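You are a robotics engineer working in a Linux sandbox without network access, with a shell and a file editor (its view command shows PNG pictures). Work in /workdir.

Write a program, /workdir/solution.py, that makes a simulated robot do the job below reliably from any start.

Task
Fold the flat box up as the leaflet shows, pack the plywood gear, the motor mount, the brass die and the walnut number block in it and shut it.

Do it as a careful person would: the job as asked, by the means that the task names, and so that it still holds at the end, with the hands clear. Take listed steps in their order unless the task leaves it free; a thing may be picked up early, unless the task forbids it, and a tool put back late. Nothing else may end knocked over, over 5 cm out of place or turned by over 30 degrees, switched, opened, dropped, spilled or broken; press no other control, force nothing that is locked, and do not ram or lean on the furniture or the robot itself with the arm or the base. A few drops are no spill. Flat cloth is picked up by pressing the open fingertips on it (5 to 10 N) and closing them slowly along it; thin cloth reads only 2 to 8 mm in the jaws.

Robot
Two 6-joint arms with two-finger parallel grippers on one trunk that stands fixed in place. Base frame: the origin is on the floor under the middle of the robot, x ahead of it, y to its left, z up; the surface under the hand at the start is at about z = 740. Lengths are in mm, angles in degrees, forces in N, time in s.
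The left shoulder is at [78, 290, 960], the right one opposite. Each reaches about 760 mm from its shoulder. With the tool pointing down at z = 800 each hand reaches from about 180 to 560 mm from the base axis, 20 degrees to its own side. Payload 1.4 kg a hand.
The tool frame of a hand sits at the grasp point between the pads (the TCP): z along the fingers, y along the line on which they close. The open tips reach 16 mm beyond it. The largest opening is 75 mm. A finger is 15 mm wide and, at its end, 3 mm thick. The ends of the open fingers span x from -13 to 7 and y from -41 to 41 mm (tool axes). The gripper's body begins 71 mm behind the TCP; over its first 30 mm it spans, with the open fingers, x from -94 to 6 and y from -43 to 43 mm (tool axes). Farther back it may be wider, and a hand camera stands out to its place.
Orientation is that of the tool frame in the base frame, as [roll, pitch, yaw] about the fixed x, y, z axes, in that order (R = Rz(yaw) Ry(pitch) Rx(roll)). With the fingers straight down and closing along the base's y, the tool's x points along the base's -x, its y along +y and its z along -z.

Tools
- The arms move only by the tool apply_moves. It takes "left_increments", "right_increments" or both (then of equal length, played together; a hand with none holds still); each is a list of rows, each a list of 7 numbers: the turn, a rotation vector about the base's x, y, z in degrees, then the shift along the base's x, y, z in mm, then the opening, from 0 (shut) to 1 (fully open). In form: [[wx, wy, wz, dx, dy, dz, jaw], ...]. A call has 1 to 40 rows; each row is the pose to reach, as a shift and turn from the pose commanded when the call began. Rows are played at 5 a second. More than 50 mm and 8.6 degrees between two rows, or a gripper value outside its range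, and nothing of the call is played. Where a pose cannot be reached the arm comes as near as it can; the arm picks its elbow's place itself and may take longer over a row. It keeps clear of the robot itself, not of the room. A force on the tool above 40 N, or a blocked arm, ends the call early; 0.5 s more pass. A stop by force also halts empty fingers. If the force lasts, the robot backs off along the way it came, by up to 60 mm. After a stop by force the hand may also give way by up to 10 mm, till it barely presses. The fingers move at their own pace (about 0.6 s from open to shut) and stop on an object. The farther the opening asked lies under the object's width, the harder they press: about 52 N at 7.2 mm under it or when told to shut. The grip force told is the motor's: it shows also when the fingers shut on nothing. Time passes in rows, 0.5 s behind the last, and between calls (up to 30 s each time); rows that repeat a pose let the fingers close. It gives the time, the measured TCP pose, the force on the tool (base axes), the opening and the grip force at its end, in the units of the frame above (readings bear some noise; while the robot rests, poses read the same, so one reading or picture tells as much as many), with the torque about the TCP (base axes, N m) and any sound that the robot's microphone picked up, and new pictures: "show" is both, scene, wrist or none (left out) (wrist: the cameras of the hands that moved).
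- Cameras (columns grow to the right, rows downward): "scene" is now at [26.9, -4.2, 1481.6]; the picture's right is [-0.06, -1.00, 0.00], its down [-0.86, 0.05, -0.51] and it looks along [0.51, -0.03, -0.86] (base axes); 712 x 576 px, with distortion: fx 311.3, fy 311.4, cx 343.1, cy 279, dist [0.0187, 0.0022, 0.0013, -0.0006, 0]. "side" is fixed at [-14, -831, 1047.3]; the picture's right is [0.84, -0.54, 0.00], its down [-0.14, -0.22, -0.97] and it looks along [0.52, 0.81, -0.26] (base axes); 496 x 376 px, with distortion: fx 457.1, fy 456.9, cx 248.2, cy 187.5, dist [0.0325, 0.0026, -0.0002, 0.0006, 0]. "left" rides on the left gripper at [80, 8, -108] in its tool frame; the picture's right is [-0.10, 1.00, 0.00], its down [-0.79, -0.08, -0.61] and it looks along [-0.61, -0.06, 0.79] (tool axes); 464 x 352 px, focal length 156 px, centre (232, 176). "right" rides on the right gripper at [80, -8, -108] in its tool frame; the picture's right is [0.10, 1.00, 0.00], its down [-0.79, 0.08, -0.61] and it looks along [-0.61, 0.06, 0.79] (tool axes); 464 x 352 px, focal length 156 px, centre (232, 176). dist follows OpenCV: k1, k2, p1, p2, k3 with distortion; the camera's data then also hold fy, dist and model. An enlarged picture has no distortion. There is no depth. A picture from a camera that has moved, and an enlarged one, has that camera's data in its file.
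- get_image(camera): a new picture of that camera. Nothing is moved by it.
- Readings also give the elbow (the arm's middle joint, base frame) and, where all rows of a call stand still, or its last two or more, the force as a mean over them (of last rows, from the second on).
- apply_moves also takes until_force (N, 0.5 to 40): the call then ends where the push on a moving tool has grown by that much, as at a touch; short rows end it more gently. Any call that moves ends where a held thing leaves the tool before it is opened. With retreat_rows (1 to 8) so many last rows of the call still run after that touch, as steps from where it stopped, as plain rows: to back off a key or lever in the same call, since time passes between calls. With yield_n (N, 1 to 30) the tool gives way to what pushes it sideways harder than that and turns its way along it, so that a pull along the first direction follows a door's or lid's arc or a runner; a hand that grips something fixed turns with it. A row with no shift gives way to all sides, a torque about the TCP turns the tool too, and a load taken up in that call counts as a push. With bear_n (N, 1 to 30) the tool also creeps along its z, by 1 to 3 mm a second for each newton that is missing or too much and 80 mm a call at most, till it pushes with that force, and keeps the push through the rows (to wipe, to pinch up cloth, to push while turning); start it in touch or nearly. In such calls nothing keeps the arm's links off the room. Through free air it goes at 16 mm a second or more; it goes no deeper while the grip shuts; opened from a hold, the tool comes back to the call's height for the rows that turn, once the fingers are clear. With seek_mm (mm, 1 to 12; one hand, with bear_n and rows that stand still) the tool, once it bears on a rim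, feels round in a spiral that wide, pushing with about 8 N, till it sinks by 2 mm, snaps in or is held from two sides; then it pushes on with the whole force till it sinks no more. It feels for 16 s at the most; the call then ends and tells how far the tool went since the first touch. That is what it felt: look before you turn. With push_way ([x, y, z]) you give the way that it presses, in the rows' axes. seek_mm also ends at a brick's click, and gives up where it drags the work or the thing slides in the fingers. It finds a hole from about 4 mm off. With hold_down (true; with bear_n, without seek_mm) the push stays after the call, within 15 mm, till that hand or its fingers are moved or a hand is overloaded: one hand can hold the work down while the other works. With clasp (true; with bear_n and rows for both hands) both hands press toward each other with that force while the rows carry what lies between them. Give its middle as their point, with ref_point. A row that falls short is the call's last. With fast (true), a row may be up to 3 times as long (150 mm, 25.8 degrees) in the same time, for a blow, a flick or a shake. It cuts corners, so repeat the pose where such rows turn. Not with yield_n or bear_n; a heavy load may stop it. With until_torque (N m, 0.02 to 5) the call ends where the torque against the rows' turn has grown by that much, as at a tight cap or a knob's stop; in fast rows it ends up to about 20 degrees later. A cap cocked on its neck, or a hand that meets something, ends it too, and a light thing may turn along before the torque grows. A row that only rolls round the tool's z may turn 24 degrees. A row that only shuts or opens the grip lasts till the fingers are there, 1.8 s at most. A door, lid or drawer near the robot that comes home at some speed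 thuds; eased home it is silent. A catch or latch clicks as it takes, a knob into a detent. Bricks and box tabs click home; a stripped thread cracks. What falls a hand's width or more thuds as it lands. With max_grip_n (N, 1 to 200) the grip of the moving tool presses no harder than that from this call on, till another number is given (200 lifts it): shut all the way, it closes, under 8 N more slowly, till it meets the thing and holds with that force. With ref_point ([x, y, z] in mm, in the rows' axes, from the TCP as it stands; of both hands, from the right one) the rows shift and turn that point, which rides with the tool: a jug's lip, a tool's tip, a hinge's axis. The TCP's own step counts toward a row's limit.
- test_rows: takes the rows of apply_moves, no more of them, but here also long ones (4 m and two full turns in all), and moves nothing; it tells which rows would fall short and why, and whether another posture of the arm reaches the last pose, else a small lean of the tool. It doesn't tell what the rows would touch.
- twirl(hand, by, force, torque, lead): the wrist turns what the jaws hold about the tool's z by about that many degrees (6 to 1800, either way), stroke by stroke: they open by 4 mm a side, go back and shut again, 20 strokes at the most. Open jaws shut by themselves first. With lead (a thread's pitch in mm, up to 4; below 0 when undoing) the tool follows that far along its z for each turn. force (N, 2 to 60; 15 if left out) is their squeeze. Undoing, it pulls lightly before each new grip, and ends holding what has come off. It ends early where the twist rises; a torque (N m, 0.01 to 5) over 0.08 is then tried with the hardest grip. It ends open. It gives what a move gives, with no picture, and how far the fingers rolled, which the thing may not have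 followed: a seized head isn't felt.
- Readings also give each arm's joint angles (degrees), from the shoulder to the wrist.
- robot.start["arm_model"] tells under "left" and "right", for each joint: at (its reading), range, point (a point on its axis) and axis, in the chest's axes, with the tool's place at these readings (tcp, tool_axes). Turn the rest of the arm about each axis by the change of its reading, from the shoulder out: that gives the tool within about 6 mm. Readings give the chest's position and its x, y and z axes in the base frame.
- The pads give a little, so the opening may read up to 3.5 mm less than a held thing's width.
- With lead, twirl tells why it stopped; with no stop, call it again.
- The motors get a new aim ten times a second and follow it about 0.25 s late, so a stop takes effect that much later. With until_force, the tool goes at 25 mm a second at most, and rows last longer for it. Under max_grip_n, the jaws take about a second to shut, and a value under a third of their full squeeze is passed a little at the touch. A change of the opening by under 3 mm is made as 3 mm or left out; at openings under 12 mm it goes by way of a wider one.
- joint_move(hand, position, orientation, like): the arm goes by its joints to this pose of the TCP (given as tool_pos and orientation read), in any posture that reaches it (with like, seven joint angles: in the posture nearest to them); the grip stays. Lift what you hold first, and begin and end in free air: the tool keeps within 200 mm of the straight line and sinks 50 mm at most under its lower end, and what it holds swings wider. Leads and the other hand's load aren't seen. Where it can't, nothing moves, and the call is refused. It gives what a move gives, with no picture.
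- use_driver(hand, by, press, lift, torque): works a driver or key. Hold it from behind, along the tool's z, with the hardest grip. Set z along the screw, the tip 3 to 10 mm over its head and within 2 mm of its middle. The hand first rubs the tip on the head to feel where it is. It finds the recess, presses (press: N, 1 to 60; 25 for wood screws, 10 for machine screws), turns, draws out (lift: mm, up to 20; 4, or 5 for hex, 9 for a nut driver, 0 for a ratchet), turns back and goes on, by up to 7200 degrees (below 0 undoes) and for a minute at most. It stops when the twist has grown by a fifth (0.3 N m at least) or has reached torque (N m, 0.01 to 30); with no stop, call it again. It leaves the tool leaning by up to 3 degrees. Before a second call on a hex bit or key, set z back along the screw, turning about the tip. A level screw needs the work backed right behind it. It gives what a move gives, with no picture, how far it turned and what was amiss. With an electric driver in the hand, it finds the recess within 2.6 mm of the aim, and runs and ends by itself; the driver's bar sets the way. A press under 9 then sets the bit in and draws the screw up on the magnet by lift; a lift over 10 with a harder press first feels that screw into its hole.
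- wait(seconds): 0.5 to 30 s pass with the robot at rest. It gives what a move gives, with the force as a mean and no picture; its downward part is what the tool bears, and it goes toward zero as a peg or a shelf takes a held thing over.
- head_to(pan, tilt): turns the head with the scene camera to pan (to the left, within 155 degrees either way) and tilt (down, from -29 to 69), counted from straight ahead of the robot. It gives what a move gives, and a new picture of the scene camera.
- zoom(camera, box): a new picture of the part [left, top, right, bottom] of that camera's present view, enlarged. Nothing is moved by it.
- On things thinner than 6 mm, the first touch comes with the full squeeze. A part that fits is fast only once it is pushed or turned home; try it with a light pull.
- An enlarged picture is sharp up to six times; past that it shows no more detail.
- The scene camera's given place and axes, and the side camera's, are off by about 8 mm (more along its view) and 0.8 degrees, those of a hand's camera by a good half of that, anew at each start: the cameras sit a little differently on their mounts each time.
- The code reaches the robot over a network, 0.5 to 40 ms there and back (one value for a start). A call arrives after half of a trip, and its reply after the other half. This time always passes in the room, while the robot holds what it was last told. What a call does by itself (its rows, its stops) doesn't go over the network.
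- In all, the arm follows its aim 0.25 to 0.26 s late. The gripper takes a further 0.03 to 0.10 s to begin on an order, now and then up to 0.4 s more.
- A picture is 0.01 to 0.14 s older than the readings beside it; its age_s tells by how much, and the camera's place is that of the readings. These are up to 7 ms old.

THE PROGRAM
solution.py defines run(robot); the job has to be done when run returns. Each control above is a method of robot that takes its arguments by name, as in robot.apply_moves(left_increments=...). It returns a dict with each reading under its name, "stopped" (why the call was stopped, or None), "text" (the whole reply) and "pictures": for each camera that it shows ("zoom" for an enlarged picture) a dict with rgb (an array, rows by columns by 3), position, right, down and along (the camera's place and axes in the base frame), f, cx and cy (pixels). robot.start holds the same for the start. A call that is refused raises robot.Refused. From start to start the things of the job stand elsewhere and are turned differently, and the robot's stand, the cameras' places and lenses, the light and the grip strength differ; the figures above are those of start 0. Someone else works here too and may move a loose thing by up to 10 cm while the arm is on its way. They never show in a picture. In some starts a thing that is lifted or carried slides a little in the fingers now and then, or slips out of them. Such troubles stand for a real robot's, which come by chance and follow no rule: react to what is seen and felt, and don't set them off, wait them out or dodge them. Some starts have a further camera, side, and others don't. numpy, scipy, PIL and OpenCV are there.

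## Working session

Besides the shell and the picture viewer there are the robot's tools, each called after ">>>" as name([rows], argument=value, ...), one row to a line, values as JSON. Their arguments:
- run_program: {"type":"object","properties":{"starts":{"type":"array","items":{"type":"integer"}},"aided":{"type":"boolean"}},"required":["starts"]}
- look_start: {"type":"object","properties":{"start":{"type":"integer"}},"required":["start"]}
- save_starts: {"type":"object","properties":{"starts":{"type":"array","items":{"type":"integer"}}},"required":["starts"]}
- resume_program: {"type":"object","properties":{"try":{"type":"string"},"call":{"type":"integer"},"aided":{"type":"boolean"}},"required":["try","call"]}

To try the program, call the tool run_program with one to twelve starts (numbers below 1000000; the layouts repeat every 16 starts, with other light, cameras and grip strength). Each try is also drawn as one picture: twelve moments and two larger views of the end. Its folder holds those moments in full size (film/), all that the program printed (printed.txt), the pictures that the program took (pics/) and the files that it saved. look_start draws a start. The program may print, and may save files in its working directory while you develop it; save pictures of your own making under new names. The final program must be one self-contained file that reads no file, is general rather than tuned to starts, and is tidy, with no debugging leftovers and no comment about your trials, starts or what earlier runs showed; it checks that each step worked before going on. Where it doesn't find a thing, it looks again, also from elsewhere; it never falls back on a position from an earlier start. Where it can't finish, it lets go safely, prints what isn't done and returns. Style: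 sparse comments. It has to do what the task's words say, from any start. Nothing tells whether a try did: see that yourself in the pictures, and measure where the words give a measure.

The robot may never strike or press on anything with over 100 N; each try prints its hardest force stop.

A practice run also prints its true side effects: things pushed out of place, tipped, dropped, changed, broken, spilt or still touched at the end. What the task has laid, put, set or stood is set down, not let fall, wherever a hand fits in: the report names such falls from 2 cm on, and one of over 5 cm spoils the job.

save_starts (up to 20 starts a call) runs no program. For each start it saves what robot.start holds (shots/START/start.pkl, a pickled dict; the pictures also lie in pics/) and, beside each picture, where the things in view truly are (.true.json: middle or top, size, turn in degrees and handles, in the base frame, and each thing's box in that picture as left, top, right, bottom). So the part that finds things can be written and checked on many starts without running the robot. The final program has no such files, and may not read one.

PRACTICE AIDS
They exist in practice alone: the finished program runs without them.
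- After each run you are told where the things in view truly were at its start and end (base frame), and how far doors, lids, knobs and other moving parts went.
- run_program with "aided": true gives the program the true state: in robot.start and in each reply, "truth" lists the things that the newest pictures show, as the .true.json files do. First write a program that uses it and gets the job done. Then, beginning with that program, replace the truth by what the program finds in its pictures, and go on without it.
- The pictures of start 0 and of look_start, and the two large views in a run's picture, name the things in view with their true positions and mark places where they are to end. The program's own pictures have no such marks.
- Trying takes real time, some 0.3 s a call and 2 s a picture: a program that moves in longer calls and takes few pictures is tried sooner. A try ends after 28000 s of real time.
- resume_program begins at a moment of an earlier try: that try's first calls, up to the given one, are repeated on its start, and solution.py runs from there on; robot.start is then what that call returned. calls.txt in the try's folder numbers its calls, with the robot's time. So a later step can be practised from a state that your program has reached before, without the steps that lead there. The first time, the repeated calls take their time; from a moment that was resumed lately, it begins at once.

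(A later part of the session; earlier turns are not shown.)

```bash
cd /workdir/dev; cat motion.py plan.py
```

```text
class Trouble(Exception):
    pass


class Mishap(Trouble):
    """A step went wrong, but can be tried again."""


def blend(A, B, t):
    return pose(rot(rotvec(B[:3, :3] @ A[:3, :3].T) * t) @ A[:3, :3], A[:3, 3] * (1 - t) + B[:3, 3] * t)


def strides(A, B, mm, degrees):
    return max(np.linalg.norm(B[:3, 3] - A[:3, 3]) / mm, np.linalg.norm(rotvec(B[:3, :3] @ A[:3, :3].T)) / degrees)


def line(A, B, mm=30.0, degrees=6.0):
    n = max(1, int(np.ceil(strides(A, B, mm, degrees))))
    return [blend(A, B, (i + 1) / n) for i in range(n)]


def measured_pose(reading, side):
    return pose(Rotation.from_euler('xyz', reading[side + '_orientation'], degrees=True).as_matrix(), reading[side + '_tool_pos'])


class Arm:
    """Keeps the commanded pose and learns how far each joint trails it through friction."""
    most_lean = 7.5

    def __init__(self, side, belief, reading):
        self.side, self.belief = side, belief
        self.read(reading)
        self.restart()
        self.command = measured_pose(reading, side)
        self.weights = np.array([np.diag([2.0, 60.0, 4.0])] * 6)
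        self.sums = np.array([W @ (band, slope, 0) for W, band, slope in
                              zip(self.weights, (0.3, 1.3, 1.1, 1.1, 0.8, 0.7), (0, 0.12, 0.2, 0, 0, 0))])

    def read(self, reading):
        self.q = np.delete(np.array(reading[self.side + '_joint angles'], float), 2)
        self.width = reading[self.side + '_gripper_width']

    def restart(self):
        self.aim, self.way, self.jaw = self.q.copy(), np.zeros(6), min(self.width / 75, 1)
        self.push, self.load = np.zeros(3), np.zeros(6)

    def lag(self):
        return self.q - ik(self.side, self.command)[0]

    def features(self, q, way):
        return np.c_[-way, -way * joint_loads(self.side, q), np.ones(6)]

    def expected_lag(self, q, way):
        return (self.features(q, way) * np.linalg.solve(self.weights, self.sums[..., None])[..., 0]).sum(1)

    def learn(self, moved):
        for j, (f, lag) in enumerate(zip(self.features(self.q, self.way), self.lag())):
            if moved[j]:
                self.weights[j] += 4 * np.outer(f, f)
                self.sums[j] += 4 * f * lag

    def tool(self):
        return true_tool(self.side, self.belief[self.side], self.q, self.lag())

    def aimed(self):
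        return true_tool(self.side, self.belief[self.side], self.aim, -self.way)

    def joints(self, T, way=np.zeros(6)):
        q = ik(self.side, T)[0]
        for _ in range(3):
            q = ik(self.side, T @ inv(true_tool(self.side, self.belief[self.side], q, -way)) @ fk(self.side, q))[0]
        return q

    def insist(self, goal, limit, upward=True):
        """Leans harder toward a pose, up to this force. Gives how far the fingertips are from it."""
        give = compliance(self.side, self.aim)[:, :3]
        error = apply(goal, TIP) - apply(self.tool(), TIP)
        if error[2] > 0 and not upward:
            self.load[2] = error[2] = 0
        distance = np.linalg.norm(error) + 1e-6
        softness = 1000 * (give.T * STIFFNESS) @ np.radians(give) + 0.7 * np.eye(3)
        self.load[:3] += np.linalg.solve(softness, error) * max(1 - 1.5 / distance, 0)
        self.load /= max(1, np.linalg.norm(self.load) / limit, np.abs(give @ self.load[:3]).max() / self.most_lean)
        return distance

    def commands(self, path, pushes):
        """For each true pose, what to command so that the tips get there despite friction, and push as asked."""
        commands, self.run = [], np.zeros(6)
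        for T, push in zip(path, pushes):
            change = self.joints(T, self.way) - self.aim
            way = np.where(np.abs(change) > 0.08, np.sign(change), self.way)
            self.run = np.where(way == self.way, self.run, 0) + np.abs(change)
            self.way, self.aim, self.push = way, self.joints(T, way), push
            lean = compliance(self.side, self.aim) @ (self.load + np.r_[push, 0, 0, 0])
            q = self.aim - self.expected_lag(self.aim, way) + lean / max(1, np.abs(lean).max() / self.most_lean)
            q = np.clip(q, Q_LOW + 1.5, Q_HIGH - 1.5)
            q[2] = max(q[2], FORE_BEND + 3)
            commands.append(fk(self.side, q))
        return commands


class Rig:
    """The robot, with poses given and told as they truly are."""
    carried, clicks = None, 0

    def __init__(self, robot):
        self.robot = robot
        self.gains = {name: colour_gains(name, robot.start['pictures'][name]) for name in ('scene', 'left', 'right')}
        self.belief = Belief()
        self.arms = {side: Arm(side, self.belief, robot.start) for side in SIGN}
        self.reply = robot.start

    def view(self, name, picture):
        view = View(picture, self.gains[name])
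        view.name = name
        if name in SIGN:
            view.q, view.lag = self.arms[name].q, self.arms[name].lag()
        view.T = self.belief.camera(view, self.belief[name])
        return view

    def picture(self, name):
        return self.view(name, self.robot.get_image(camera=name)['pictures'][name])

    def zoomed(self, name, box):
        return self.view(name, self.robot.zoom(camera=name, box=[int(b) for b in box])['pictures']['zoom'])

    def play(self, paths, jaws=None, pushes=None, free=False, **options):
        """Runs true tool poses, five a second. A jaw is one opening or one for each pose."""
        count = max(len(path) for path in paths.values())
        padded = lambda items: list(items) + [items[-1]] * (count - len(items))
        steps = {}
        for side, path in paths.items():
            arm = self.arms[side]
            openings = padded(np.atleast_1d((jaws or {}).get(side, arm.jaw)))
            forces = padded(np.atleast_2d((pushes or {}).get(side, np.zeros(3))))
            steps[side] = list(zip(arm.commands(padded(path), forces), openings))
        for _ in range(12):
            steps = self.send(self.short_rows(steps), options)
            if not steps:
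                break
        if free:
            for side in paths:
                self.arms[side].learn(self.arms[side].run > 2.5)

    def short_rows(self, steps):
        rows = {side: [(self.arms[side].command, None)] for side in steps}
        for step in zip(*steps.values()):
            last = [items[-1][0] for items in rows.values()]
            n = max(1, int(np.ceil(max(strides(A, B, 48, 8.3) for A, (B, _) in zip(last, step)))))
            for items, A, (B, jaw) in zip(rows.values(), last, step):
                items += [(blend(A, B, (k + 1) / n), jaw) for k in range(n)]
        return {side: items[1:] for side, items in rows.items()}

    def send(self, rows, options):
        """Plays as many rows as fit in a call and gives those that are left. Card that yields between the jaws
        is reported as lost; that only interrupts a move, unless a part is being carried."""
        arguments, done = {}, 40
        for side, items in rows.items():
            arm = self.arms[side]
            R, p = arm.command[:3, :3], arm.command[:3, 3]
            arguments[side + '_increments'] = [np.r_[rotvec(T[:3, :3] @ R.T), T[:3, 3] - p, jaw].tolist() for T, jaw in items[:done]]
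            arm.command, arm.jaw = items[:done][-1]
        self.reply = self.robot.apply_moves(**arguments, **options)
        for arm in self.arms.values():
            arm.read(self.reply)
        stop = self.reply['stopped']
        self.clicks += len(re.findall('click', self.reply['text']))
        if not stop:
            return {side: items[done:] for side, items in rows.items() if items[done:]}
        wanted = {side: rows.get(side) or [(arm.command, arm.jaw)] for side, arm in self.arms.items()}
        for side, arm in self.arms.items():
            arm.command = measured_pose(self.reply, side)
        if self.carried or 'left the tool' not in stop:
            for arm in self.arms.values():
                arm.restart()
            raise Mishap(stop)
        done, count = int(re.search(r'\d+', stop + '1').group()) - 1, max(map(len, wanted.values()))
        return {side: (items + items[-1:] * count)[min(done, count - 1):count] for side, items in wanted.items()}


PANEL_BOUNDS = {name: (outline(name, -CARD / 2).min(0), outline(name, CARD / 2).max(0)) for name in PANELS}
PARKS = [vec(a, b, c, d, 90, 0) for a in (-5, -25, -45, -70) for b, c, d in ((5, 95, 65), (-20, 90, 70))]


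def table_slack(balls, part=np.s_[:]):
    """Clearance beyond what is needed, in mm, as in the two below."""
    height = balls[..., 2] - RADII[part] - TABLE_Z
    return np.where(IS_TIP[part], 8 * (height + 2.5), np.where(IS_FINGER[part], 4 * height, height - 10)).min(-1)


def box_slack(balls, panels, touched=(), part=np.s_[:], keen=4):
    slack = 99
    for name, T in panels.items():
        gap = block_gap(seen_from(T, balls), *PANEL_BOUNDS[name]) - RADII[part]
        near = 99 if name in touched else keen * (gap - 0.5)
        slack = np.minimum(slack, np.where(IS_FINGER[part], near, gap - 5).min(-1))
    return slack


def card_gap(points, panels):
    return np.min([block_gap(apply(inv(T), points), *PANEL_BOUNDS[name]) for name, T in panels.items()], 0)


def shapes_of(angles, changes):
    """Each panel's poses in the box's frame, for a list of changes to the angles."""
    series = {name: np.array([change.get(name, angles.get(name, 0)) for change in changes]) for name in CREASES}
    return panel_poses(np.tile(np.eye(4), (len(changes), 1, 1)), series)


class Stroke:
    """Ways of doing one thing with one hand, in the box's frame: tool poses [way, step], and for
    each step the opening, the downward push and the box's shape. Ways that foul the box are dropped."""

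    def __init__(self, T, opening, shapes, press=0.0, touched=(), cost=0.0):
        self.opening, self.press = (np.broadcast_to(a, T.shape[1]).astype(float) for a in (opening, press))
        self.shapes = shapes
        balls = hand_balls(T, self.opening)
        slack = np.minimum(table_slack(balls + FLOOR_Z * UP, HAND), box_slack(balls, shapes, touched, HAND)).min(1)
        keep = slack > 0
        self.T, self.slack, self.cost = T[keep], slack[keep], np.broadcast_to(cost, len(T))[keep]


class Way:
    """One of a stroke's ways, by one hand."""

    def __init__(self, stroke, side, index, score, q, balls):
        self.side, self.score, self.q, self.balls = side, score, q, balls
        self.T, self.opening, self.pushes = stroke.T[index], stroke.opening, -np.outer(stroke.press, UP)


class Room:
    """What stands round the box, as blocks (pose, low corner, high corner)."""

    def __init__(self):
        self.blocks, self.table = {}, None
        self.doubt, self.chance = 0, np.random.default_rng(5)

    def inset(self, points):
        """How far inside the table's edge these points lie."""
        return -block_gap(apply(inv(self.table[0]), points), *self.table[1:])

    def slack(self, balls, touched=()):
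        slack = np.minimum(trunk_gap(balls) - 14, table_slack(balls))
        for name, (T, low, high) in self.blocks.items():
            gap = block_gap(seen_from(T, balls), low, high) - RADII
            near = 99 if name in touched else 2 * (gap - 3)
            slack = np.minimum(slack, np.where(IS_FINGER, near, gap - 10).min(-1))
        return slack

    def gap(self, points, but=()):
        """How far these points are from the trunk and from what stands round the box."""
        gaps = [block_gap(apply(inv(T), points), low, high) for name, (T, low, high) in self.blocks.items() if name not in but]
        return np.min(gaps + [block_gap(points, *TRUNK)], 0)

    def ways(self, stroke, box, sides=tuple(SIGN), tried=30, touched=()):
        """A stroke's possible ways with the box at this pose, the best first; with doubt, less surely so."""
        found = []
        for side in sides:
            q = many_ik(side, box @ stroke.T)
            room = 2 * (joint_room(q).min(1) - 5)
            room[np.abs(np.diff(q, axis=1)).max((1, 2), initial=0) > 100] = -1
            slack = np.minimum(room, stroke.slack)
            bonus = 0.1 * np.minimum(room, 40) - stroke.cost - np.maximum(80 - q[..., 2].min(1), 0) / 8
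            bonus += self.chance.uniform(-1.5, 1.5, len(q)) * self.doubt
            order = np.argsort(-np.minimum(slack, 12) - bonus)
            order = order[slack[order] > 0]
            if len(order) > tried:
                order = order[np.r_[np.arange(tried // 3), np.linspace(tried // 3, len(order) - 1, tried - tried // 3).astype(int)]]
            balls = arm_balls(side, q[order], stroke.opening)
            slack = np.minimum(slack[order], self.slack(balls, touched).min(1))
            order, balls, slack = order[slack > 0], balls[slack > 0], slack[slack > 0]
            slack = np.minimum(slack, box_slack(seen_from(box, balls[..., ~HAND, :]), stroke.shapes, (), ~HAND).min(1))
            if stroke.press.any():
                driven = q[order] + deflection(side, q[order], -np.outer(stroke.press, UP))
                slack = np.minimum(slack, trunk_gap(arm_balls(side, driven, stroke.opening)).min(1) - 12)
                slack = np.minimum(slack, 2 * (joint_room(driven).min(1) - 3))
                slack = np.minimum(slack, self.inset(balls[:, stroke.press > 0][:, :, IS_TIP]).max(2).min(1) - 4)
            found += [Way(stroke, side, i, min(s, 12) + bonus[i], q[i], b) for i, s, b in zip(order, slack, balls) if s > 0]
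        return sorted(found, key=lambda way: -way.score)

    def pair(self, ways, hold, box):
        """The best of these ways together with a way of holding by the other hand, and their score."""
        holds, best = self.ways(hold, box, sorted({OTHER[way.side] for way in ways}), 60), None
        for way in ways:
            others = [h for h in holds if h.side != way.side]
            if not others or best and way.score + others[0].score < best[0]:
                continue
            pressed = np.array([h.balls[-1] for h in others])
            gaps = arms_gap(pressed[:, None], way.balls[None, ::2]).min(1) - 24
            for other, gap in zip(others, gaps):
                score = way.score + other.score + min(gap - 25, 0) / 2
                if gap > 0 and (not best or score > best[0]):
                    best = score, way, other
        return best

    def route(self, side, start, goal, opening, other, boxes, loaded):
        """Joint angles to pass through on a free way from start to goal, or None."""
        def slack(q):
            balls = arm_balls(side, q, opening)
            spare = np.minimum(np.minimum(self.slack(balls), box_slack(balls, boxes, keen=0.7)) - 9, arms_gap(balls, other) - 16)
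            spare = np.minimum(spare, 2 * (balls[..., IS_TIP, 2].min(-1) - TABLE_Z - 25))
            if loaded:
                load = balls[..., IS_TIP, :].mean(-2) + 10 * UP
                spare = np.minimum(spare, np.minimum(self.gap(load), card_gap(load, boxes)) - 42)
            return np.minimum(spare, 4 * (joint_room(q) - 3))

        ends = np.minimum(slack(np.array([start, goal])) - 3, 0)

        def free(a, b):
            q = np.linspace(a, b, int(np.abs(b - a).max() / 2) + 2)
            near_start, near_goal = (np.abs(q - end).max(1) < 12 for end in (start, goal))
            return (slack(q) >= np.minimum(ends[0] * near_start, ends[1] * near_goal)).all()

        if free(start, goal):
            return [goal]
        rng = np.random.default_rng(0)
        raised = [many_ik(side, lifted(fk(side, q), (0, 0, z))) for q in (start, goal) for z in (40, 90)]
        around = [end + rng.normal(0, 1, (25, 6)) * (12, 12, 15, 20, 15, 20) for end in (start, goal, (start + goal) / 2)]
        stops = np.concatenate([raised, PARKS, *around])
        stops = stops[slack(stops) > 4]
        length = lambda a, b: np.abs((a - b) * (1.3, 1.3, 1, 0.7, 0.6, 0.4)).max()
        stops = sorted(stops, key=lambda q: length(start, q) + length(q, goal))[:40]
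        firsts, lasts = [], []
        for q in stops:
            first, last = free(start, q), free(q, goal)
            if first and last:
                return [q, goal]
            firsts += [q] * int(first)
            lasts += [q] * int(last)
        for a, b in sorted(((a, b) for a in firsts for b in lasts), key=lambda ab: length(start, ab[0]) + length(*ab) + length(ab[1], goal))[:80]:
            if free(a, b):
                return [a, b, goal]


def leanings(most, count, seed=0):
    """Orientations with the fingers within so many degrees of straight down, and their tilts."""
    rng = np.random.default_rng(seed)
    tilt, toward, yaw = most * rng.random(count) ** 0.7, rng.uniform(0, 360, count), rng.uniform(0, 360, count)
    return turns(2, toward) @ turns(1, tilt) @ turns(2, yaw - toward) @ DOWN, tilt


def hover(T, height=78):
    return lifted(T, np.maximum(height - T[..., 2, 3] - 16 * T[..., 2, 2], 30)[..., None] * UP)


class Mover(Rig):
    """Brings the hands to where they work, round whatever is in the way."""

    def __init__(self, robot):
        super().__init__(robot)
        self.room = Room()

    def balls(self, side):
        arm = self.arms[side]
        return arm_balls(side, many_ik(side, arm.aimed()), 75 * arm.jaw)

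    def try_go(self, side, goal, opening):
        arm = self.arms[side]
        start = many_ik(side, arm.aimed())
        widest = max(opening, 75 * arm.jaw, arm.width)
        stops = self.room.route(side, start, goal, widest, self.balls(OTHER[side]), self.belief.panels(), self.carried)
        if stops is None:
            return False
        path = []
        for a, b in zip([start] + stops, stops):
            n = int(np.abs((b - a) * (1.2, 1.2, 1, 0.8, 0.8, 0.7)).max() / 5.5) + 1
            path += [fk(side, q) for q in np.linspace(a, b, n + 1)[1:]]
        self.play({side: path + path[-1:]}, {side: opening / 75}, free=True)
        return True

    def park(self, side, clear_of=None, parks=PARKS):
        for q in parks:
            balls = arm_balls(side, q, 75)
            spare = min(self.room.slack(balls), box_slack(balls, self.belief.panels()))
            if spare > 15 and (clear_of is None or arms_gap(balls, clear_of).min() > 35):
                if self.try_go(side, q, 75 * self.arms[side].jaw):
                    return True
        return False

    def make_room(self, way):
        if arms_gap(self.balls(OTHER[way.side]), way.balls).min() < 30:
            if not self.park(OTHER[way.side], way.balls) and not (self.park(way.side) and self.park(OTHER[way.side], way.balls)):
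                raise Mishap('the arms are in each other\'s way')

    def go(self, way, step=0, opening=None, alone=True):
        """Brings a hand to a pose of its way; if it works alone, the other arm may have to give way."""
        move = lambda: self.try_go(way.side, way.q[step], way.opening[step] if opening is None else opening)
        if not (move() or alone and self.park(OTHER[way.side], way.balls) and move() or self.park(way.side) and move()):
            raise Mishap('there is no free way for the %s hand' % way.side)

    def follow(self, side, T, opening=None, pushes=None, mm=14.0, **options):
        """Passes through these poses from where the hand is, in short rows."""
        arm = self.arms[side]
        T = np.reshape(T, (-1, 4, 4))
        opening = np.broadcast_to(75 * arm.jaw if opening is None else opening, len(T))
        pushes = np.broadcast_to(np.zeros(3) if pushes is None else pushes, (len(T), 3))
        path, jaws, forces, last = [], [], [], (arm.aimed(), 75 * arm.jaw, arm.push)
        for step in zip(T, opening, pushes):
            part = line(last[0], step[0], mm, 7)
            path += part
            jaws += list(np.linspace(last[1], step[1], len(part) + 1)[1:] / 75)
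            forces += list(np.linspace(last[2], step[2], len(part) + 1)[1:])
            last = step
        self.play({side: path}, {side: np.clip(jaws, 0, 1)}, {side: forces}, **options)

    def force(self, side, goal, opening, limit, lag, tries=4, upward=True):
        """Goes to a pose against a load, leaning harder while the hand falls behind. Gives by how much it still does."""
        for _ in range(tries):
            self.follow(side, goal, opening, mm=10)
            behind = self.arms[side].insist(goal, limit, upward)
            if behind < lag:
                break
        return behind

    def withdraw(self):
        """Lets go and lifts whichever hand is down at the work. A part that is still held is set down first."""
        for side, arm in self.arms.items():
            arm.load, arm.most_lean = np.zeros(6), Arm.most_lean
            for _ in range(3):
                try:
                    self.let_go(side)
                    break
                except Mishap:
                    continue
        self.carried = None

    def let_go(self, side):
        arm = self.arms[side]
        if self.carried and self.carried[0] == side and arm.width > 20:
            back, self.carried = self.carried[1], None
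            high = max(arm.tool()[2, 3], back[2, 3] + 75 * (strides(arm.tool(), back, 15, 30) > 1))
            self.follow(side, [lifted(T, (high - T[2, 3]) * UP) for T in (arm.tool(), back)] + [back], 0)
        T = arm.tool()
        if apply(T, TIP)[2] < TABLE_Z + 75:
            self.play({side: [T] * 3}, {side: min(arm.width + 14, 75) / 75 * (arm.width > 1)}, max_grip_n=200)
            self.follow(side, [lifted(T, -12 * T[:3, 2]), hover(lifted(T, -16 * T[:3, 2]), FLOOR_Z + 95)])

    def leave(self):
        self.withdraw()
        for side in SIGN:
            try:
                self.park(side)
            except Mishap:
                self.withdraw()
```

```bash
cd /workdir/dev; cat watch.py strokes.py
```

```text
SIDES, WINGS = ('side+', 'side-'), ('wing+', 'wing-')
FRONT_EARS, BACK_EARS = ('front_ear+', 'front_ear-'), ('back_ear+', 'back_ear-')
ROLL = 'front', 'top', 'inner'
GROUPS = [(name,) for name in SIDES] + [('back', 'lid'), ROLL] + [(name,) for name in FRONT_EARS + BACK_EARS + WINGS + ('flap',)]


def rolled(front, fold):
    top = np.minimum(fold, 22 + 0.35 * (fold - 22))
    return {'front': front, 'top': top, 'inner': fold - top}


def trial_angles(belief, group):
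    """Angles to try for creases that are found together, and what speaks against each beforehand."""
    def round_about(names, least, step, most):
        middle, spread = sum(belief[name] for name in names), max(np.hypot(belief.spread(names[0]), belief.spread(names[-1])) / 1.4, 2)
        reach = max(3.5 * spread, least)
        values = middle + step * np.arange(-(reach // step), reach // step + 1)
        values = values[(values > min(middle, 0) - 7) & (values < max(most, middle + 1))]
        return values, np.minimum(((values - middle) / spread) ** 2 / 2, 4 if spread > 4 else 7)

    if len(group) == 1:
        values, against = round_about(group, 130, 1.5, 125)
        return {group[0]: values}, against
    first, against_first = round_about(group[:1], 12, 2.5 if group == ROLL else 1.5, 97)
    second, against_second = round_about(group[1:], 12, 4 if group == ROLL else 2, 186 if group == ROLL else 97)
    first, second = (a.ravel() for a in np.meshgrid(first, second, indexing='ij'))
    return rolled(first, second) if group == ROLL else dict(zip(group, (first, second))), np.add.outer(against_first, against_second).ravel()


def view_stroke(angles, targets, seed, crease=None):
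    """Poses from which a hand's camera sees points of the box's frame, and if asked, how a crease stands."""
    R, rng = leanings(55, 700, seed)[0], np.random.default_rng(seed)
    distance = rng.uniform(190, 430, (len(R), 1))
    eyes = targets[rng.integers(len(targets), size=len(R))] - R @ ry(-14)[:, 2] * distance
    T = poses_of(R, eyes - R @ CAMERA_IN_TOOL['left'][:3, 3])
    cost = (distance[:, 0] - 190) / 50
    if crease:
        poses, names = panel_poses(np.eye(4), angles), [crease, 'inner'] if crease in ROLL else [crease]
        points, along = rim_points(poses, names)
        moved = rim_points(panel_poses(np.eye(4), {**angles, crease: angles[crease] + 1}), names)[0] - points
        rays = points - eyes[:, None]
        shown = nearest_card(poses, eyes, points + 0 * rays) > 0.97
        gain = (shown * np.abs((np.cross(rays, along) * moved).sum(-1)) / (rays * rays).sum(-1)).sum(1)
        cost = 16 * (1 - gain / (gain.max() + 1e-9))
    stroke = Stroke(T[:, None], 0, shapes_of(angles, [{}]), cost=cost)
    keep = (card_gap(stroke.T[:, 0, :3, 3], panel_poses(np.eye(4), angles)) > 50) & (stroke.T[:, 0, 2, 3] > 90)
    stroke.T, stroke.slack, stroke.cost = stroke.T[keep], stroke.slack[keep], stroke.cost[keep]
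    return stroke


class Watcher(Mover):
    """Keeps track of the box, the parts and the room."""

    def __init__(self, robot):
        super().__init__(robot)
        self.views, self.glances, self.wanted, self.last_seen = [], 0, tuple(PARTS), {}
        self.wide = self.view('scene', robot.start['pictures']['scene'])

    def part_pose(self, name):
        return self.room.blocks[name][0]

    def set_part(self, name, T):
        self.room.blocks[name] = T, PARTS[name] * (-0.5, -0.5, 0), PARTS[name] * (0.5, 0.5, 1)
        self.last_seen[name] = T[:3, 3]

    def close_up(self, points):
        """The scene camera's picture, enlarged round these points."""
        px = self.wide.project(points)
        middle = np.clip((px.min(0) + px.max(0)) / 2, 0, self.wide.size)
        half = np.array(self.wide.size) * np.clip((np.ptp(px, axis=0) / self.wide.size).max() * 0.58, 1 / 12, 0.5)
        middle = np.clip(middle, half, self.wide.size - half)
        return self.zoomed('scene', np.r_[middle - half, middle + half])

    def fit(self, view, reaches=(10, 6, 4, 3)):
        """Updates the belief with a picture, unless the two can't be brought to agree."""
        belief = self.belief
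        before = belief.x.copy(), belief.P.copy()
        belief.observe(view, belief.sure(), reaches)
        said = rim_evidence(view, belief.panels(), belief.sure())
        if (said == -1).sum() < 12 + 0.45 * (said > 0.3).sum():
            return True
        belief.x, belief.P = before
        view.T = belief.camera(view, belief[view.name])
        return False

    def locate(self):
        """Finds the box anywhere on the table."""
        belief = self.belief
        before = belief.x.copy(), belief.P.copy()
        self.wide.T = belief.camera(self.wide, belief['scene'])
        place, match = find_box(self.wide, belief.angles(), belief['box'][:2])
        belief.put_box(place, 15, 4)
        if match > 0.4 and self.fit(self.wide):
            self.views = []
            return True
        belief.x, belief.P = before
        return False

    def look(self, *cameras):
        for name in cameras:
            view = self.close_up(rim_points(self.belief.panels(), PANELS)[0][0]) if name == 'scene' else self.picture(name)
            self.belief.loosen(0.5, 0.1)
            if not self.fit(view, (14, 8, 4, 3)):
                self.wide = self.picture('scene')
                self.locate()
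                view.T = self.belief.camera(view, self.belief[name])
                self.fit(view)
            self.views = self.views[-4:] + [view]
        for group in GROUPS:
            self.gauge(group)

    def gauge(self, group):
        """Tries angles for these creases on the pictures taken since the box was last touched."""
        belief = self.belief
        vague = [name for name in belief.vague() if name not in group]
        if hangs_from(group[0], vague):
            return
        names = [name for name in PANELS if hangs_from(name, group) and not hangs_from(name, vague)]
        trials, against = trial_angles(belief, group)
        poses = panel_poses(belief.box(), {**belief.angles(), **trials})
        score = sum(rim_evidence(view, poses, names).sum(1) for view in self.views) - against
        best, points = score.argmax(), rim_points(poses, names)[0]
        others = np.linalg.norm(points - points[best], axis=-1).max(1) > 7
        clear = score[best] - score[others].max() > 5
        if set(group) & set(belief.vague()) or clear and others[against.argmin()]:
            for name in group:
                if clear:
                    belief.expect(name, trials[name][best], 2.5)
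                belief.guess[name] = trials[name][best]
            if clear:
                for view in self.views:
                    belief.observe(view, names, (3, 3))

    def disturb(self, changes={}, shift=3):
        """The box has been touched; changes gives the expected angle and spread of the creases worked on."""
        belief, self.views = self.belief, []
        belief.loosen(shift, shift / 3)
        for name in CREASES:
            if name in changes:
                belief.expect(name, *changes[name])
            elif abs(belief[name]) > 4 or PANELS[name][0] in changes:
                belief.expect(name, belief[name], max(belief.spread(name), 2))

    def glance(self, targets, crease=None, sides=tuple(SIGN), used=()):
        """Brings a hand's camera to where it sees these points, by a short move or, to calibrate, in a posture unlike those used."""
        self.glances += 1
        ways = self.room.ways(view_stroke(self.belief.angles(), np.reshape(targets, (-1, 3)), self.glances, crease), self.belief.box(), sides, 60)

        def merit(way):
            move = np.abs((way.q[0] - self.arms[way.side].q) * (1.2, 1.2, 1, 0.8, 0.8, 0.7)).max()
            novelty = min([np.linalg.norm((way.q[0] - q) * (2, 1, 1, 1, 1.3, 0.6)) for q in used], default=0)
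            return way.score - move / 14 + min(novelty, 100) / 4 - 4 * (arms_gap(self.balls(OTHER[way.side]), way.balls).min() < 30)

        for way in sorted(ways, key=merit, reverse=True)[:8]:
            if arms_gap(self.balls(OTHER[way.side]), way.balls).min() >= 30 or self.park(OTHER[way.side], way.balls):
                if self.try_go(way.side, way.q[0], 0):
                    return way.side

    def measure(self, side):
        """Looks until it is known how every crease stands, or takes the best guess."""
        belief = self.belief
        self.look(side, 'scene')
        for turn in range(9):
            vague = [group for group in GROUPS if set(group) & set(belief.vague())]
            if not vague:
                return
            crease = 'inner' if vague[0] == ROLL else vague[0][-1]
            angles = {**belief.angles(), **{name: belief.guess.get(name, belief[name]) for name in vague[0]}}
            side = self.glance(rim_points(panel_poses(np.eye(4), angles), [crease])[0][0].mean(0), crease)
            if side:
                self.look(side)
            if turn % 3 == 2 and set(vague[0]) & set(belief.vague()):
                self.settle_for(vague[0])
        self.settle_for(belief.vague())

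    def settle_for(self, names):
        for name in names:
            self.belief.expect(name, self.belief.guess.get(name, self.belief[name]), 3.9)

    def calibrate(self, side, count):
        """Pictures of the box from many postures tell how the arm and its camera truly stand."""
        spots = np.array([(u, v, 0) for u in (-200, -100, 0, 80, 150) for v in (-70, 0, 70)])
        spots, used = spots[apply(self.belief.box(), spots)[:, 0] > 230], []
        for _ in range(count):
            if self.glance(spots, sides=[side], used=used):
                used.append(self.arms[side].q)
                first = self.belief.P[self.belief.parts[side], self.belief.parts[side]].diagonal()[3] > 3
                self.fit(self.picture(side), (24, 14, 8, 4, 3) if first else (16, 8, 4, 3))

    def map_room(self, views):
        for view in views:
            view.T = self.belief.camera(view, self.belief['scene'])
        self.room.table, self.room.blocks = find_table(views)
        leaflet, shown = find_leaflet(views, self.room.table)
        if shown > 0.1:
            self.room.blocks['leaflet'] = leaflet
        for view in views[::-1]:
            self.map_things(view)

    def map_things(self, view):
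        """Notes the loose things that have gone from their places and those that have come into view."""
        blocks = self.room.blocks
        for name, block in list(blocks.items()):
            if block[2][2] < 40 and name != 'leaflet' and is_gone(view, block):
                del blocks[name]
        for name in self.wanted:
            if name not in blocks:
                self.spot(name, view, (500, 0), 600, 0.75)
        known = [apply(T, outline(name)) for name, T in self.belief.panels().items()]
        for block in find_things(view, self.room.table, known + [top_of(blocks[name]) for name in ['leaflet', *PARTS] if name in blocks]):
            near = [name for name in blocks if name.startswith('thing') and block_gap(apply(inv(blocks[name][0]), block[0][:3, 3]), *blocks[name][1:]) < 10]
            if not near or block[2][:2].prod() > blocks[near[0]][2][:2].prod():
                blocks[near[0] if near else 'thing %d' % (self.glances + len(blocks) * 1000)] = block

    def check_things(self):
        self.wide = self.picture('scene')
        self.map_things(self.wide)

    def spot(self, name, view, near, span, least=0.7):
        """Looks for a part in a picture, on the table or on the card."""
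        T, match = find_part(view, name, near, span)
        if match < least or self.room.inset(T[:3, 3]) < 0:
            return False
        if card_gap(T[:3, 3], self.belief.panels()) < 3:
            T = find_part(view, name, T[:3, 3], 8, TABLE_Z + CARD)[0]
        self.set_part(name, T)
        return True

    def survey(self):
        """Finds everything and calibrates the arms, with looks past each arm in turn."""
        self.belief.put_box((350, 0, 0), 30, 5)
        if not self.locate():
            raise Trouble('the flat box is not to be seen')
        views = [self.wide]
        self.map_room(views)
        for side in ('right', 'left'):
            self.fit(self.view(side, self.robot.start['pictures'][side]), (24, 14, 8, 4, 3))
        for side in ('left', 'right'):
            self.park(side, parks=PARKS[::-1])
        for side in (None, 'right', 'left'):
            if side:
                self.park(OTHER[side], parks=PARKS[::-1])
                self.calibrate(side, 9)
            self.wide = self.picture('scene')
            self.fit(self.wide)
            self.look('scene')
            views.append(self.wide)
            self.map_room(views)


FLAP_LENGTH = {'side+': 50.5, 'side-': 50.5, 'wing+': 42.6, 'wing-': 42.6, 'flap': 42.3, 'top': 56.5}
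FLAP_SPAN = {'side+': (-55, 55), 'side-': (-55, 55), 'wing+': (-250, -198), 'wing-': (198, 250), 'flap': (-50, 50),
             'top': (-44, 44), 'front': (-16, 16), 'back': (-36, 36)}


def crease_frame(angles, name):
    """In the box's frame: x along the crease, y outward over the flat panel, z up from its parent."""
    return panel_poses(np.eye(4), angles)[PANELS[name][0]] @ CREASE_FRAMES[name]


def sprung(angle):
    """Where a crease comes to rest after being bent that far."""
    return max(0.55 * (angle - 9), 0)


def rim(name, angle):
    return (rx(angle) @ vec(0, FLAP_LENGTH[name], -CARD / 2))[1:] - (0, CARD / 2)


def fork_stroke(angles, name, rows, changes, touched):
    """The jaws work across a crease. Rows: the inner fingertip's place and height, the hand's inward roll,
    the opening and the downward push."""
    inner, z, roll, opening, press = np.array(rows, float).T[:5]
    along, flip, pitch = np.array([(along, flip, pitch) for along in np.linspace(*FLAP_SPAN[name], 5) for flip in (0, 180)
                                   for pitch in (-24, -12, 0, 12, 24)], float).T[..., None]
    R = turns(0, roll) @ turns(1, pitch) @ turns(2, flip) @ DOWN
    zero = np.zeros(R.shape[:2])
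    pin = np.stack([along + zero, inner + zero, CARD / 2 + z + 2.5 * np.maximum(np.sin(np.radians(roll)), 0) + zero], -1)
    middle = np.stack([zero, opening / 2 + zero, 5.5 * np.abs(np.sin(np.radians(pitch))) + zero], -1)
    T = crease_frame(angles, name) @ tip_poses(R, pin + (turns(0, roll) @ middle[..., None])[..., 0])
    cost = np.abs(pitch[:, 0]) / 3 + np.abs(along[:, 0] - np.mean(FLAP_SPAN[name])) / 40
    return Stroke(T, opening, shapes_of(angles, changes), press, touched, cost)


def flap_stroke(angles, name, rows):
    """A fork stroke whose rows end with the flap's angle."""
    return fork_stroke(angles, name, rows, [{name: row[-1]} for row in rows], (name, PANELS[name][0], 'inner'))


def landing(pin, wide, roll, press, angle, high):
    return ([(pin, z, roll, wide, 0, angle) for z in (max(high + 20, 42), 7, 3, 0)]
            + [(pin, 0, roll, wide, press * k, angle) for k in (0.5, 1)])


def prise_stroke(angles, name, most=46):
    """One finger pins the card at the crease, the other grips the flap's edge, and the hand rolls it up."""
    start = angles[name]
    edge = rim(name, start)
    if name == 'top':
        angles = {**angles, 'front_ear+': 110, 'front_ear-': 110}  # they give way to the finger's back
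    rows = landing(-8, edge[0] + 12, -3.2, 18, start, edge[1])
    wide = edge[0] + 3
    for roll in np.r_[-3.4, -3.4, -1.5, -1.5, np.linspace(2, most, int(most / 6.5) + 1), [most] * 4]:
        rows.append((-4, 0, roll, wide, 18, start + 1.06 * (roll + 3.4)))
    rest = sprung(rows[-1][-1])
    loose = min(FLAP_LENGTH[name] + 22, 75)
    rows += [(-4, 0, most, loose - 6, 14, rest), (-4, 0, most - 6, loose, 6, rest), (-7, 8, most - 12, loose, 0, rest),
             (-8, 26, most / 2, loose, 0, rest), (-8, rim(name, rest)[1] + 26, most / 3, loose, 0, rest)]
    return flap_stroke(angles, name, rows)


def bend_stroke(angles, name, most=34):
    """The jaws close on a raised flap and bend it inward as far as it goes."""
    start = angles[name]
    edge = rim(name, start)
    rows = landing(-20, edge[0] + 27, -3, 16, start, edge[1])
    for angle in np.linspace(start, 90 + most, 11):
        roll = np.interp(angle, (start + 15, 90 + most), (-3, most))
        rows.append((-18, 0, roll, (rx(-roll) @ vec(0, *(rim(name, angle) + (18, 0))))[1] - 2, 16, angle))
    rows += [(-11, 0, most, 9, 8, angle), (-3.5, 0, most, 0, 5, angle), (-3.5, 0, most, 0, 5, angle)]
    rows += [(-3.5, 0, most * 0.75, 22, 8, 105), (-5, 0, most * 0.4, 30, 6, 85), (-12, 8, 6, 34, 0, 85), (-15, 68, 6, 34, 0, 85)]
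    return flap_stroke(angles, name, rows)


def carry_stroke(angles, name, roll):
    """The jaws take a standing wall; the four middle rows ride with the box."""
    start, held = angles[name], 90 + roll
    y, z = 24 * np.cos(np.radians(held)), 24 * np.sin(np.radians(held))
    top = rim(name, start)[0]
    wide = abs(top - y) + 36
    apart = (min(y, top) - 18, wide)
    rows = [(apart[0], 74, roll, wide, 0, start), (apart[0], z - wide / 2 * np.sin(np.radians(roll)), roll, wide, 0, start)]
    rows += [(y, z, roll, 0, 0, held)] * 5
    return flap_stroke(angles, name, rows + rows[1::-1])


def on_inner_wall(front, fold, distance):
    """A point of the rolled wall, this far from its top crease, which takes the first 90 degrees of the fold."""
    return sum(length * rx(angle)[1:, 1] for length, angle in ((51, front), (7, front + min(fold, 90)), (distance - 7, front + fold)))


def roll_rows(f, g):
    """A fingertip gets under the raised edge, lifts the front wall, folds the rest over the ears, and the jaws pinch the two walls.
    Rows: that fingertip's place and height, the hand's roll, the opening, the front wall's angle and the fold."""
    def behind(front, fold, distance, roll, opening, off=0):
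        tip = on_inner_wall(front, fold, distance) - (np.interp(front + fold, (110, 170), (4, 1.4)) + off) * rx(front + fold)[1:, 2]
        return tip[0], tip[1] - CARD / 2, roll, opening, front, fold

    over = [(90, 68, 37, -14, 48), (90, 86, 38, -10, 50), (90, 102, 39, -6, 50), (90, 118, 39, -2, 46), (90, 134, 39, 1, 39),
            (90, 150, 40, 3, 30), (90, 165, 41, 3, 20), (90, 180, 42, 2, 9)]
    if g > 55:
        rows = [behind(f, g, 37, -14, 60, off) for off in (40, 18, 6)]
        return rows + [behind(f + (90 - f) * k, g, 37, -12, 60 - 8 * k) for k in (0.3, 0.6, 0.85)] + [
            behind(*row) for row in over if row[1] > min(g, 140)]
    y, z = on_inner_wall(f, g, 56)
    rows = [(y + 30, 75, -50, 0, f, g), (y + 12, 22, -50, 0, f, g), (y + 5, 3, -50, 0, f, g),
            (max(y - z + 7, on_inner_wall(f, g, 33)[0]), 3, -50, 0, f, g)]
    rising = [(f + (90 - f) * k, g + more, 35, roll, opening) for k, more, roll, opening in (
        (0.14, 8, -50, 0), (0.3, 13, -45, 0), (0.48, 14, -38, 8), (0.66, 14, -30, 20), (0.84, 14, -24, 32), (1, 18, -18, 42))]
    return rows + [behind(*row) for row in rising + over]


def roll_strokes(angles):
    """One hand rolls the wall while the other pins the base; that one then presses on the wall's top."""
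    rows = roll_rows(angles['front'], angles['top'] + angles['inner'])
    changes = [{'front': f, 'top': min(g, 90), 'inner': max(g - 90, 0)} for *_, f, g in rows]
    work = fork_stroke(angles, 'front', [(*row[:4], 0) for row in rows], changes, ROLL + FRONT_EARS)
    R = leanings(35, 2500, 3)[0]
    R = R[np.abs(R[:, 1, 1]) > 0.75]
    spots = np.c_[np.full(len(R), 75.5), np.resize((-64, -56, -46, 46, 56, 64), len(R)), 56 - lowest_tip(R)]
    T = tip_poses(R, spots)
    press = Stroke(np.stack([lifted(T, 25 * UP), T], 1), 0, shapes_of(angles, changes[-1:]), [0, 25], ROLL + FRONT_EARS, 25 * (1 + R[:, 2, 2]))
    return work, hold_stroke(work, (-50, -40), (-25, 40), press=20), press


def lowest_tip(R):
    return (SHUT_FINGERS[:8] @ np.swapaxes(R, -1, -2))[..., 2].min(1)


def against(panel, name, spot, R, sign):
    """Poses of the shut fingers as they touch a panel with their tips over a spot, pushing along its normal
    times sign; and where on the panel they touch."""
    local = np.swapaxes(panel[..., :3, :3], -1, -2) @ R
    points = SHUT_FINGERS @ np.swapaxes(local, -1, -2)
    low, high = PANEL_BOUNDS[name]
    flat = points[..., :2] + spot[..., None, :]
    depth = np.where(((flat > low[:2] - 1) & (flat < high[:2] + 1)).all(-1), sign * points[..., 2], -9)
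    share = np.exp(depth - depth.max(-1, keepdims=True))
    tip = np.concatenate([np.broadcast_to(spot, depth.shape[:-1] + (2,)), -sign * (depth.max(-1, keepdims=True) + CARD / 2)], -1)
    return panel @ tip_poses(local, tip), (flat * share[..., None]).sum(-2) / share.sum(-1)[..., None]


def sweep_stroke(angles, name, spots, changes, back, badness, follow=(0,), tilt=50, away=None):
    """The shut fingers push a panel from behind through these changes of the angles, and leave it as it springs back."""
    shapes = shapes_of(angles, [changes[0]] * 2 + changes + [back] * 3)
    panel, rng = shapes[name], np.random.default_rng(1)
    R = leanings(tilt, 1000)[0]
    spot, share = np.array(spots, float)[rng.integers(len(spots), size=len(R))], rng.choice(follow, len(R))
    turned = np.cumsum([vec(0, 0, 0)] + [rotvec(b[:3, :3] @ a[:3, :3].T) for a, b in zip(panel, panel[1:])], 0)
    turned -= turned[2:-3].mean(0)
    along = Rotation.from_rotvec(np.radians(share[:, None, None] * turned).reshape(-1, 3)).as_matrix()
    T, touch = against(panel, name, spot[:, None], along.reshape(len(R), -1, 3, 3) @ R[:, None], 1)
    for i, off in ((0, 8), (1, 8), (-2, 6), (-1, 6)):
        T[:, i] = lifted(T[:, i], -off * panel[i, :3, 2])
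    T[:, [0, -1]] = lifted(T[:, [0, -1]], away) if away else hover(T[:, [0, -1]], 90)
    cost = badness(touch[:, 2:-3]) + 6 * (1 + R[:, 2, 2])
    return Stroke(T[cost < 20], 0, shapes, 0, (name,), cost[cost < 20])


def hold_stroke(work, low, high, name='base', press=18):
    """The shut fingers pin a panel that lies on the table, clear of the box all through the work."""
    panel = work.shapes[name][0]
    R = leanings(45, 900, 2)[0]
    T = against(panel, name, np.random.default_rng(3).uniform(low, high, (len(R), 2)), R, -1)[0]
    picks = np.linspace(0, len(work.opening) - 1, 4).astype(int)
    T = np.stack([hover(T, 90), lifted(T, 6 * UP)] + [T] * len(picks), 1)
    shapes = {key: states[np.r_[0, 0, picks]] for key, states in work.shapes.items()}
    return Stroke(T, 0, shapes, [0, 0, 0] + [press] * (len(picks) - 1), (name,), 10 * (1 + R[:, 2, 2]))


def ear_strokes(angles, name, most=155):
    """An ear is pushed low and far from its crease, or its side wall gives way first."""
    e, s = (1 if 'front' in name else -1), (1 if name[-1] == '+' else -1)
    spots = [(e * u, s * v) for u in (120, 126) for v in (98, 106, 114)]
    steps = np.linspace(angles[name], most, int((most - angles[name]) / 14) + 2)
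    wall = PANELS[name][0]
    upright = np.interp(steps, (0, 70), (angles[wall], min(angles[wall] + 7, 91)))

    def badness(touch):
        lever, height = np.abs(touch[..., 0]) - 78.5, np.abs(touch[..., 1]) - 86.5
        lean = ((0.45 * steps + 5) * np.cos(np.radians(steps)) * height / lever).max(1)
        return np.maximum(lean - 8, 0) ** 2 / 8 + np.maximum(38 - lever.min(1), 0) / 2

    work = sweep_stroke(angles, name, spots, [{name: a, wall: b} for a, b in zip(steps, upright)], {name: sprung(most) + 3}, badness, (0, 0.25, 0.5), 40)
    return work, hold_stroke(work, (-65, -65), (65, 65))


def lift_strokes(angles, last_roll):
    """The jaws take the lid's flap and draw the back wall up by it, far enough for a finger to get underneath."""
    start, most, rows, changes = angles['back'] + angles['lid'], last_roll + 28, [], []
    rest = sprung(most) + 6
    for slope, opening, away in [(start, 34, 60), (start, 34, 0), (start, 0, 0), (start, 0, 0)] + [
            (a, 0, 0) for a in (*np.linspace(start, most, 5)[1:], most, rest)] + [(rest, 34, 0), (rest, 34, 45)]:
        roll = np.interp(slope, (start, most), (start + angles['flap'] - 90, last_roll))
        changes.append({'back': 0.9 * slope, 'lid': 0.1 * slope, 'flap': 90 + roll - slope})
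        tip = 51.2 * rx(0.9 * slope)[1:, 1] + 153 * rx(slope)[1:, 1] + rx(roll)[1:, 1:] @ (-opening / 2, 14 + away)
        rows.append((*tip, roll, opening, 0))
    work = fork_stroke(angles, 'back', rows, changes, ('lid', 'flap'))
    return work, hold_stroke(work, (-55, -45), (-10, 45))


def back_strokes(angles):
    changes = [{'back': back, 'lid': lid} for back, lid in np.linspace((angles['back'], angles['lid']), (91, max(angles['lid'], 14)), 7)]
    work = sweep_stroke(angles, 'lid', [(-266, v) for v in (-25, 0, 25)], changes, {'back': 48, 'lid': angles['lid']},
                        lambda touch: np.zeros(len(touch)), (0, 0.25, 0.5), 55, (-40, 0, 0))
    return work, hold_stroke(work, (-30, -45), (25, 45))


def lid_strokes(angles):
    """One hand sweeps the lid over. The other holds the box by its front wall and then tucks the flap in."""
    back, lid, flap = angles['back'], angles['lid'], angles['flap']
    rows = [(back + (91 - back) * k, lid + max(10 - lid, 0) * k, flap, np.interp(k, (0.6, 1), (135, 110)))
            for k in (0, 0, 0, 0.25, 0.5, 0.75, 1)]
    rows += [(91, max(a, lid), flap, 90) for a in (24, 38, 52)] + [(91, 64, flap, 90)] * 3
    rows += [(91, a, tuck, 90) for a, tuck in ((64, 110), (69, 110), (74, 110), (79, 104), (79, 95), (84, 90), (90, 90), (90, 90))]
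    shapes = shapes_of(angles, [dict(zip(('back', 'lid', 'flap'), row)) for row in rows])
    R, rng = leanings(55, 1200)[0], np.random.default_rng(1)
    across = rng.uniform(-30, 30, (len(R), 1))
    spots = lambda u: np.stack(np.broadcast_arrays(u, across), -1)
    T, touch = against(shapes['lid'], 'lid', spots(-132.7 - np.array(rows)[:, 3]), R[:, None], 1)
    T[:, :2] = lifted(T[:, :2], -12 * shapes['lid'][0, :3, 2])
    T[:, 0], T[:, -1] = lifted(T[:, 0], (-35, 0, 10)), lifted(T[:, -1], 50 * UP)
    cost = np.abs(touch[:, 7:, 0] + 222.7).max(1) / 2 + 6 * (1 + R[:, 2, 2]) + np.abs(across[:, 0]) / 15
    sweep = Stroke(T[cost < 12], 0, shapes, 0, ('lid', 'flap'), cost[cost < 12])
    T = tip_poses(R, np.c_[np.full(len(R), 78.5), across, 53 - lowest_tip(R)])[:, None].repeat(len(rows), 1)
    depth = np.array([28, 28, 28, 27, 16])
    T[:, 12:17], touch = against(shapes['flap'][12:17], 'flap', spots(-285.7 - depth), R[:, None], 1)
    T[:, 12] = lifted(T[:, 12], (12, 0, 0))
    for i, base, shift in ((0, 2, (10, 0, 45)), (1, 2, (0, 0, 6)), (11, 2, (22, 0, 14)), (17, 2, (12, 0, 16)), (np.s_[18:], [2], (45, 0, 45))):
        T[:, i] = lifted(T[:, base], shift)
    cost = np.abs(touch[..., 0] + 285.7 + depth).max(1) / 2 + 6 * (1 + R[:, 2, 2]) + np.abs(across[:, 0]) / 15
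    press = np.where(np.abs(np.arange(len(rows)) - 6.5) < 4, 10, 0)
    return sweep, Stroke(T[cost < 12], 0, shapes, press, ('front', 'top', 'inner', 'flap'), cost[cost < 12])
```

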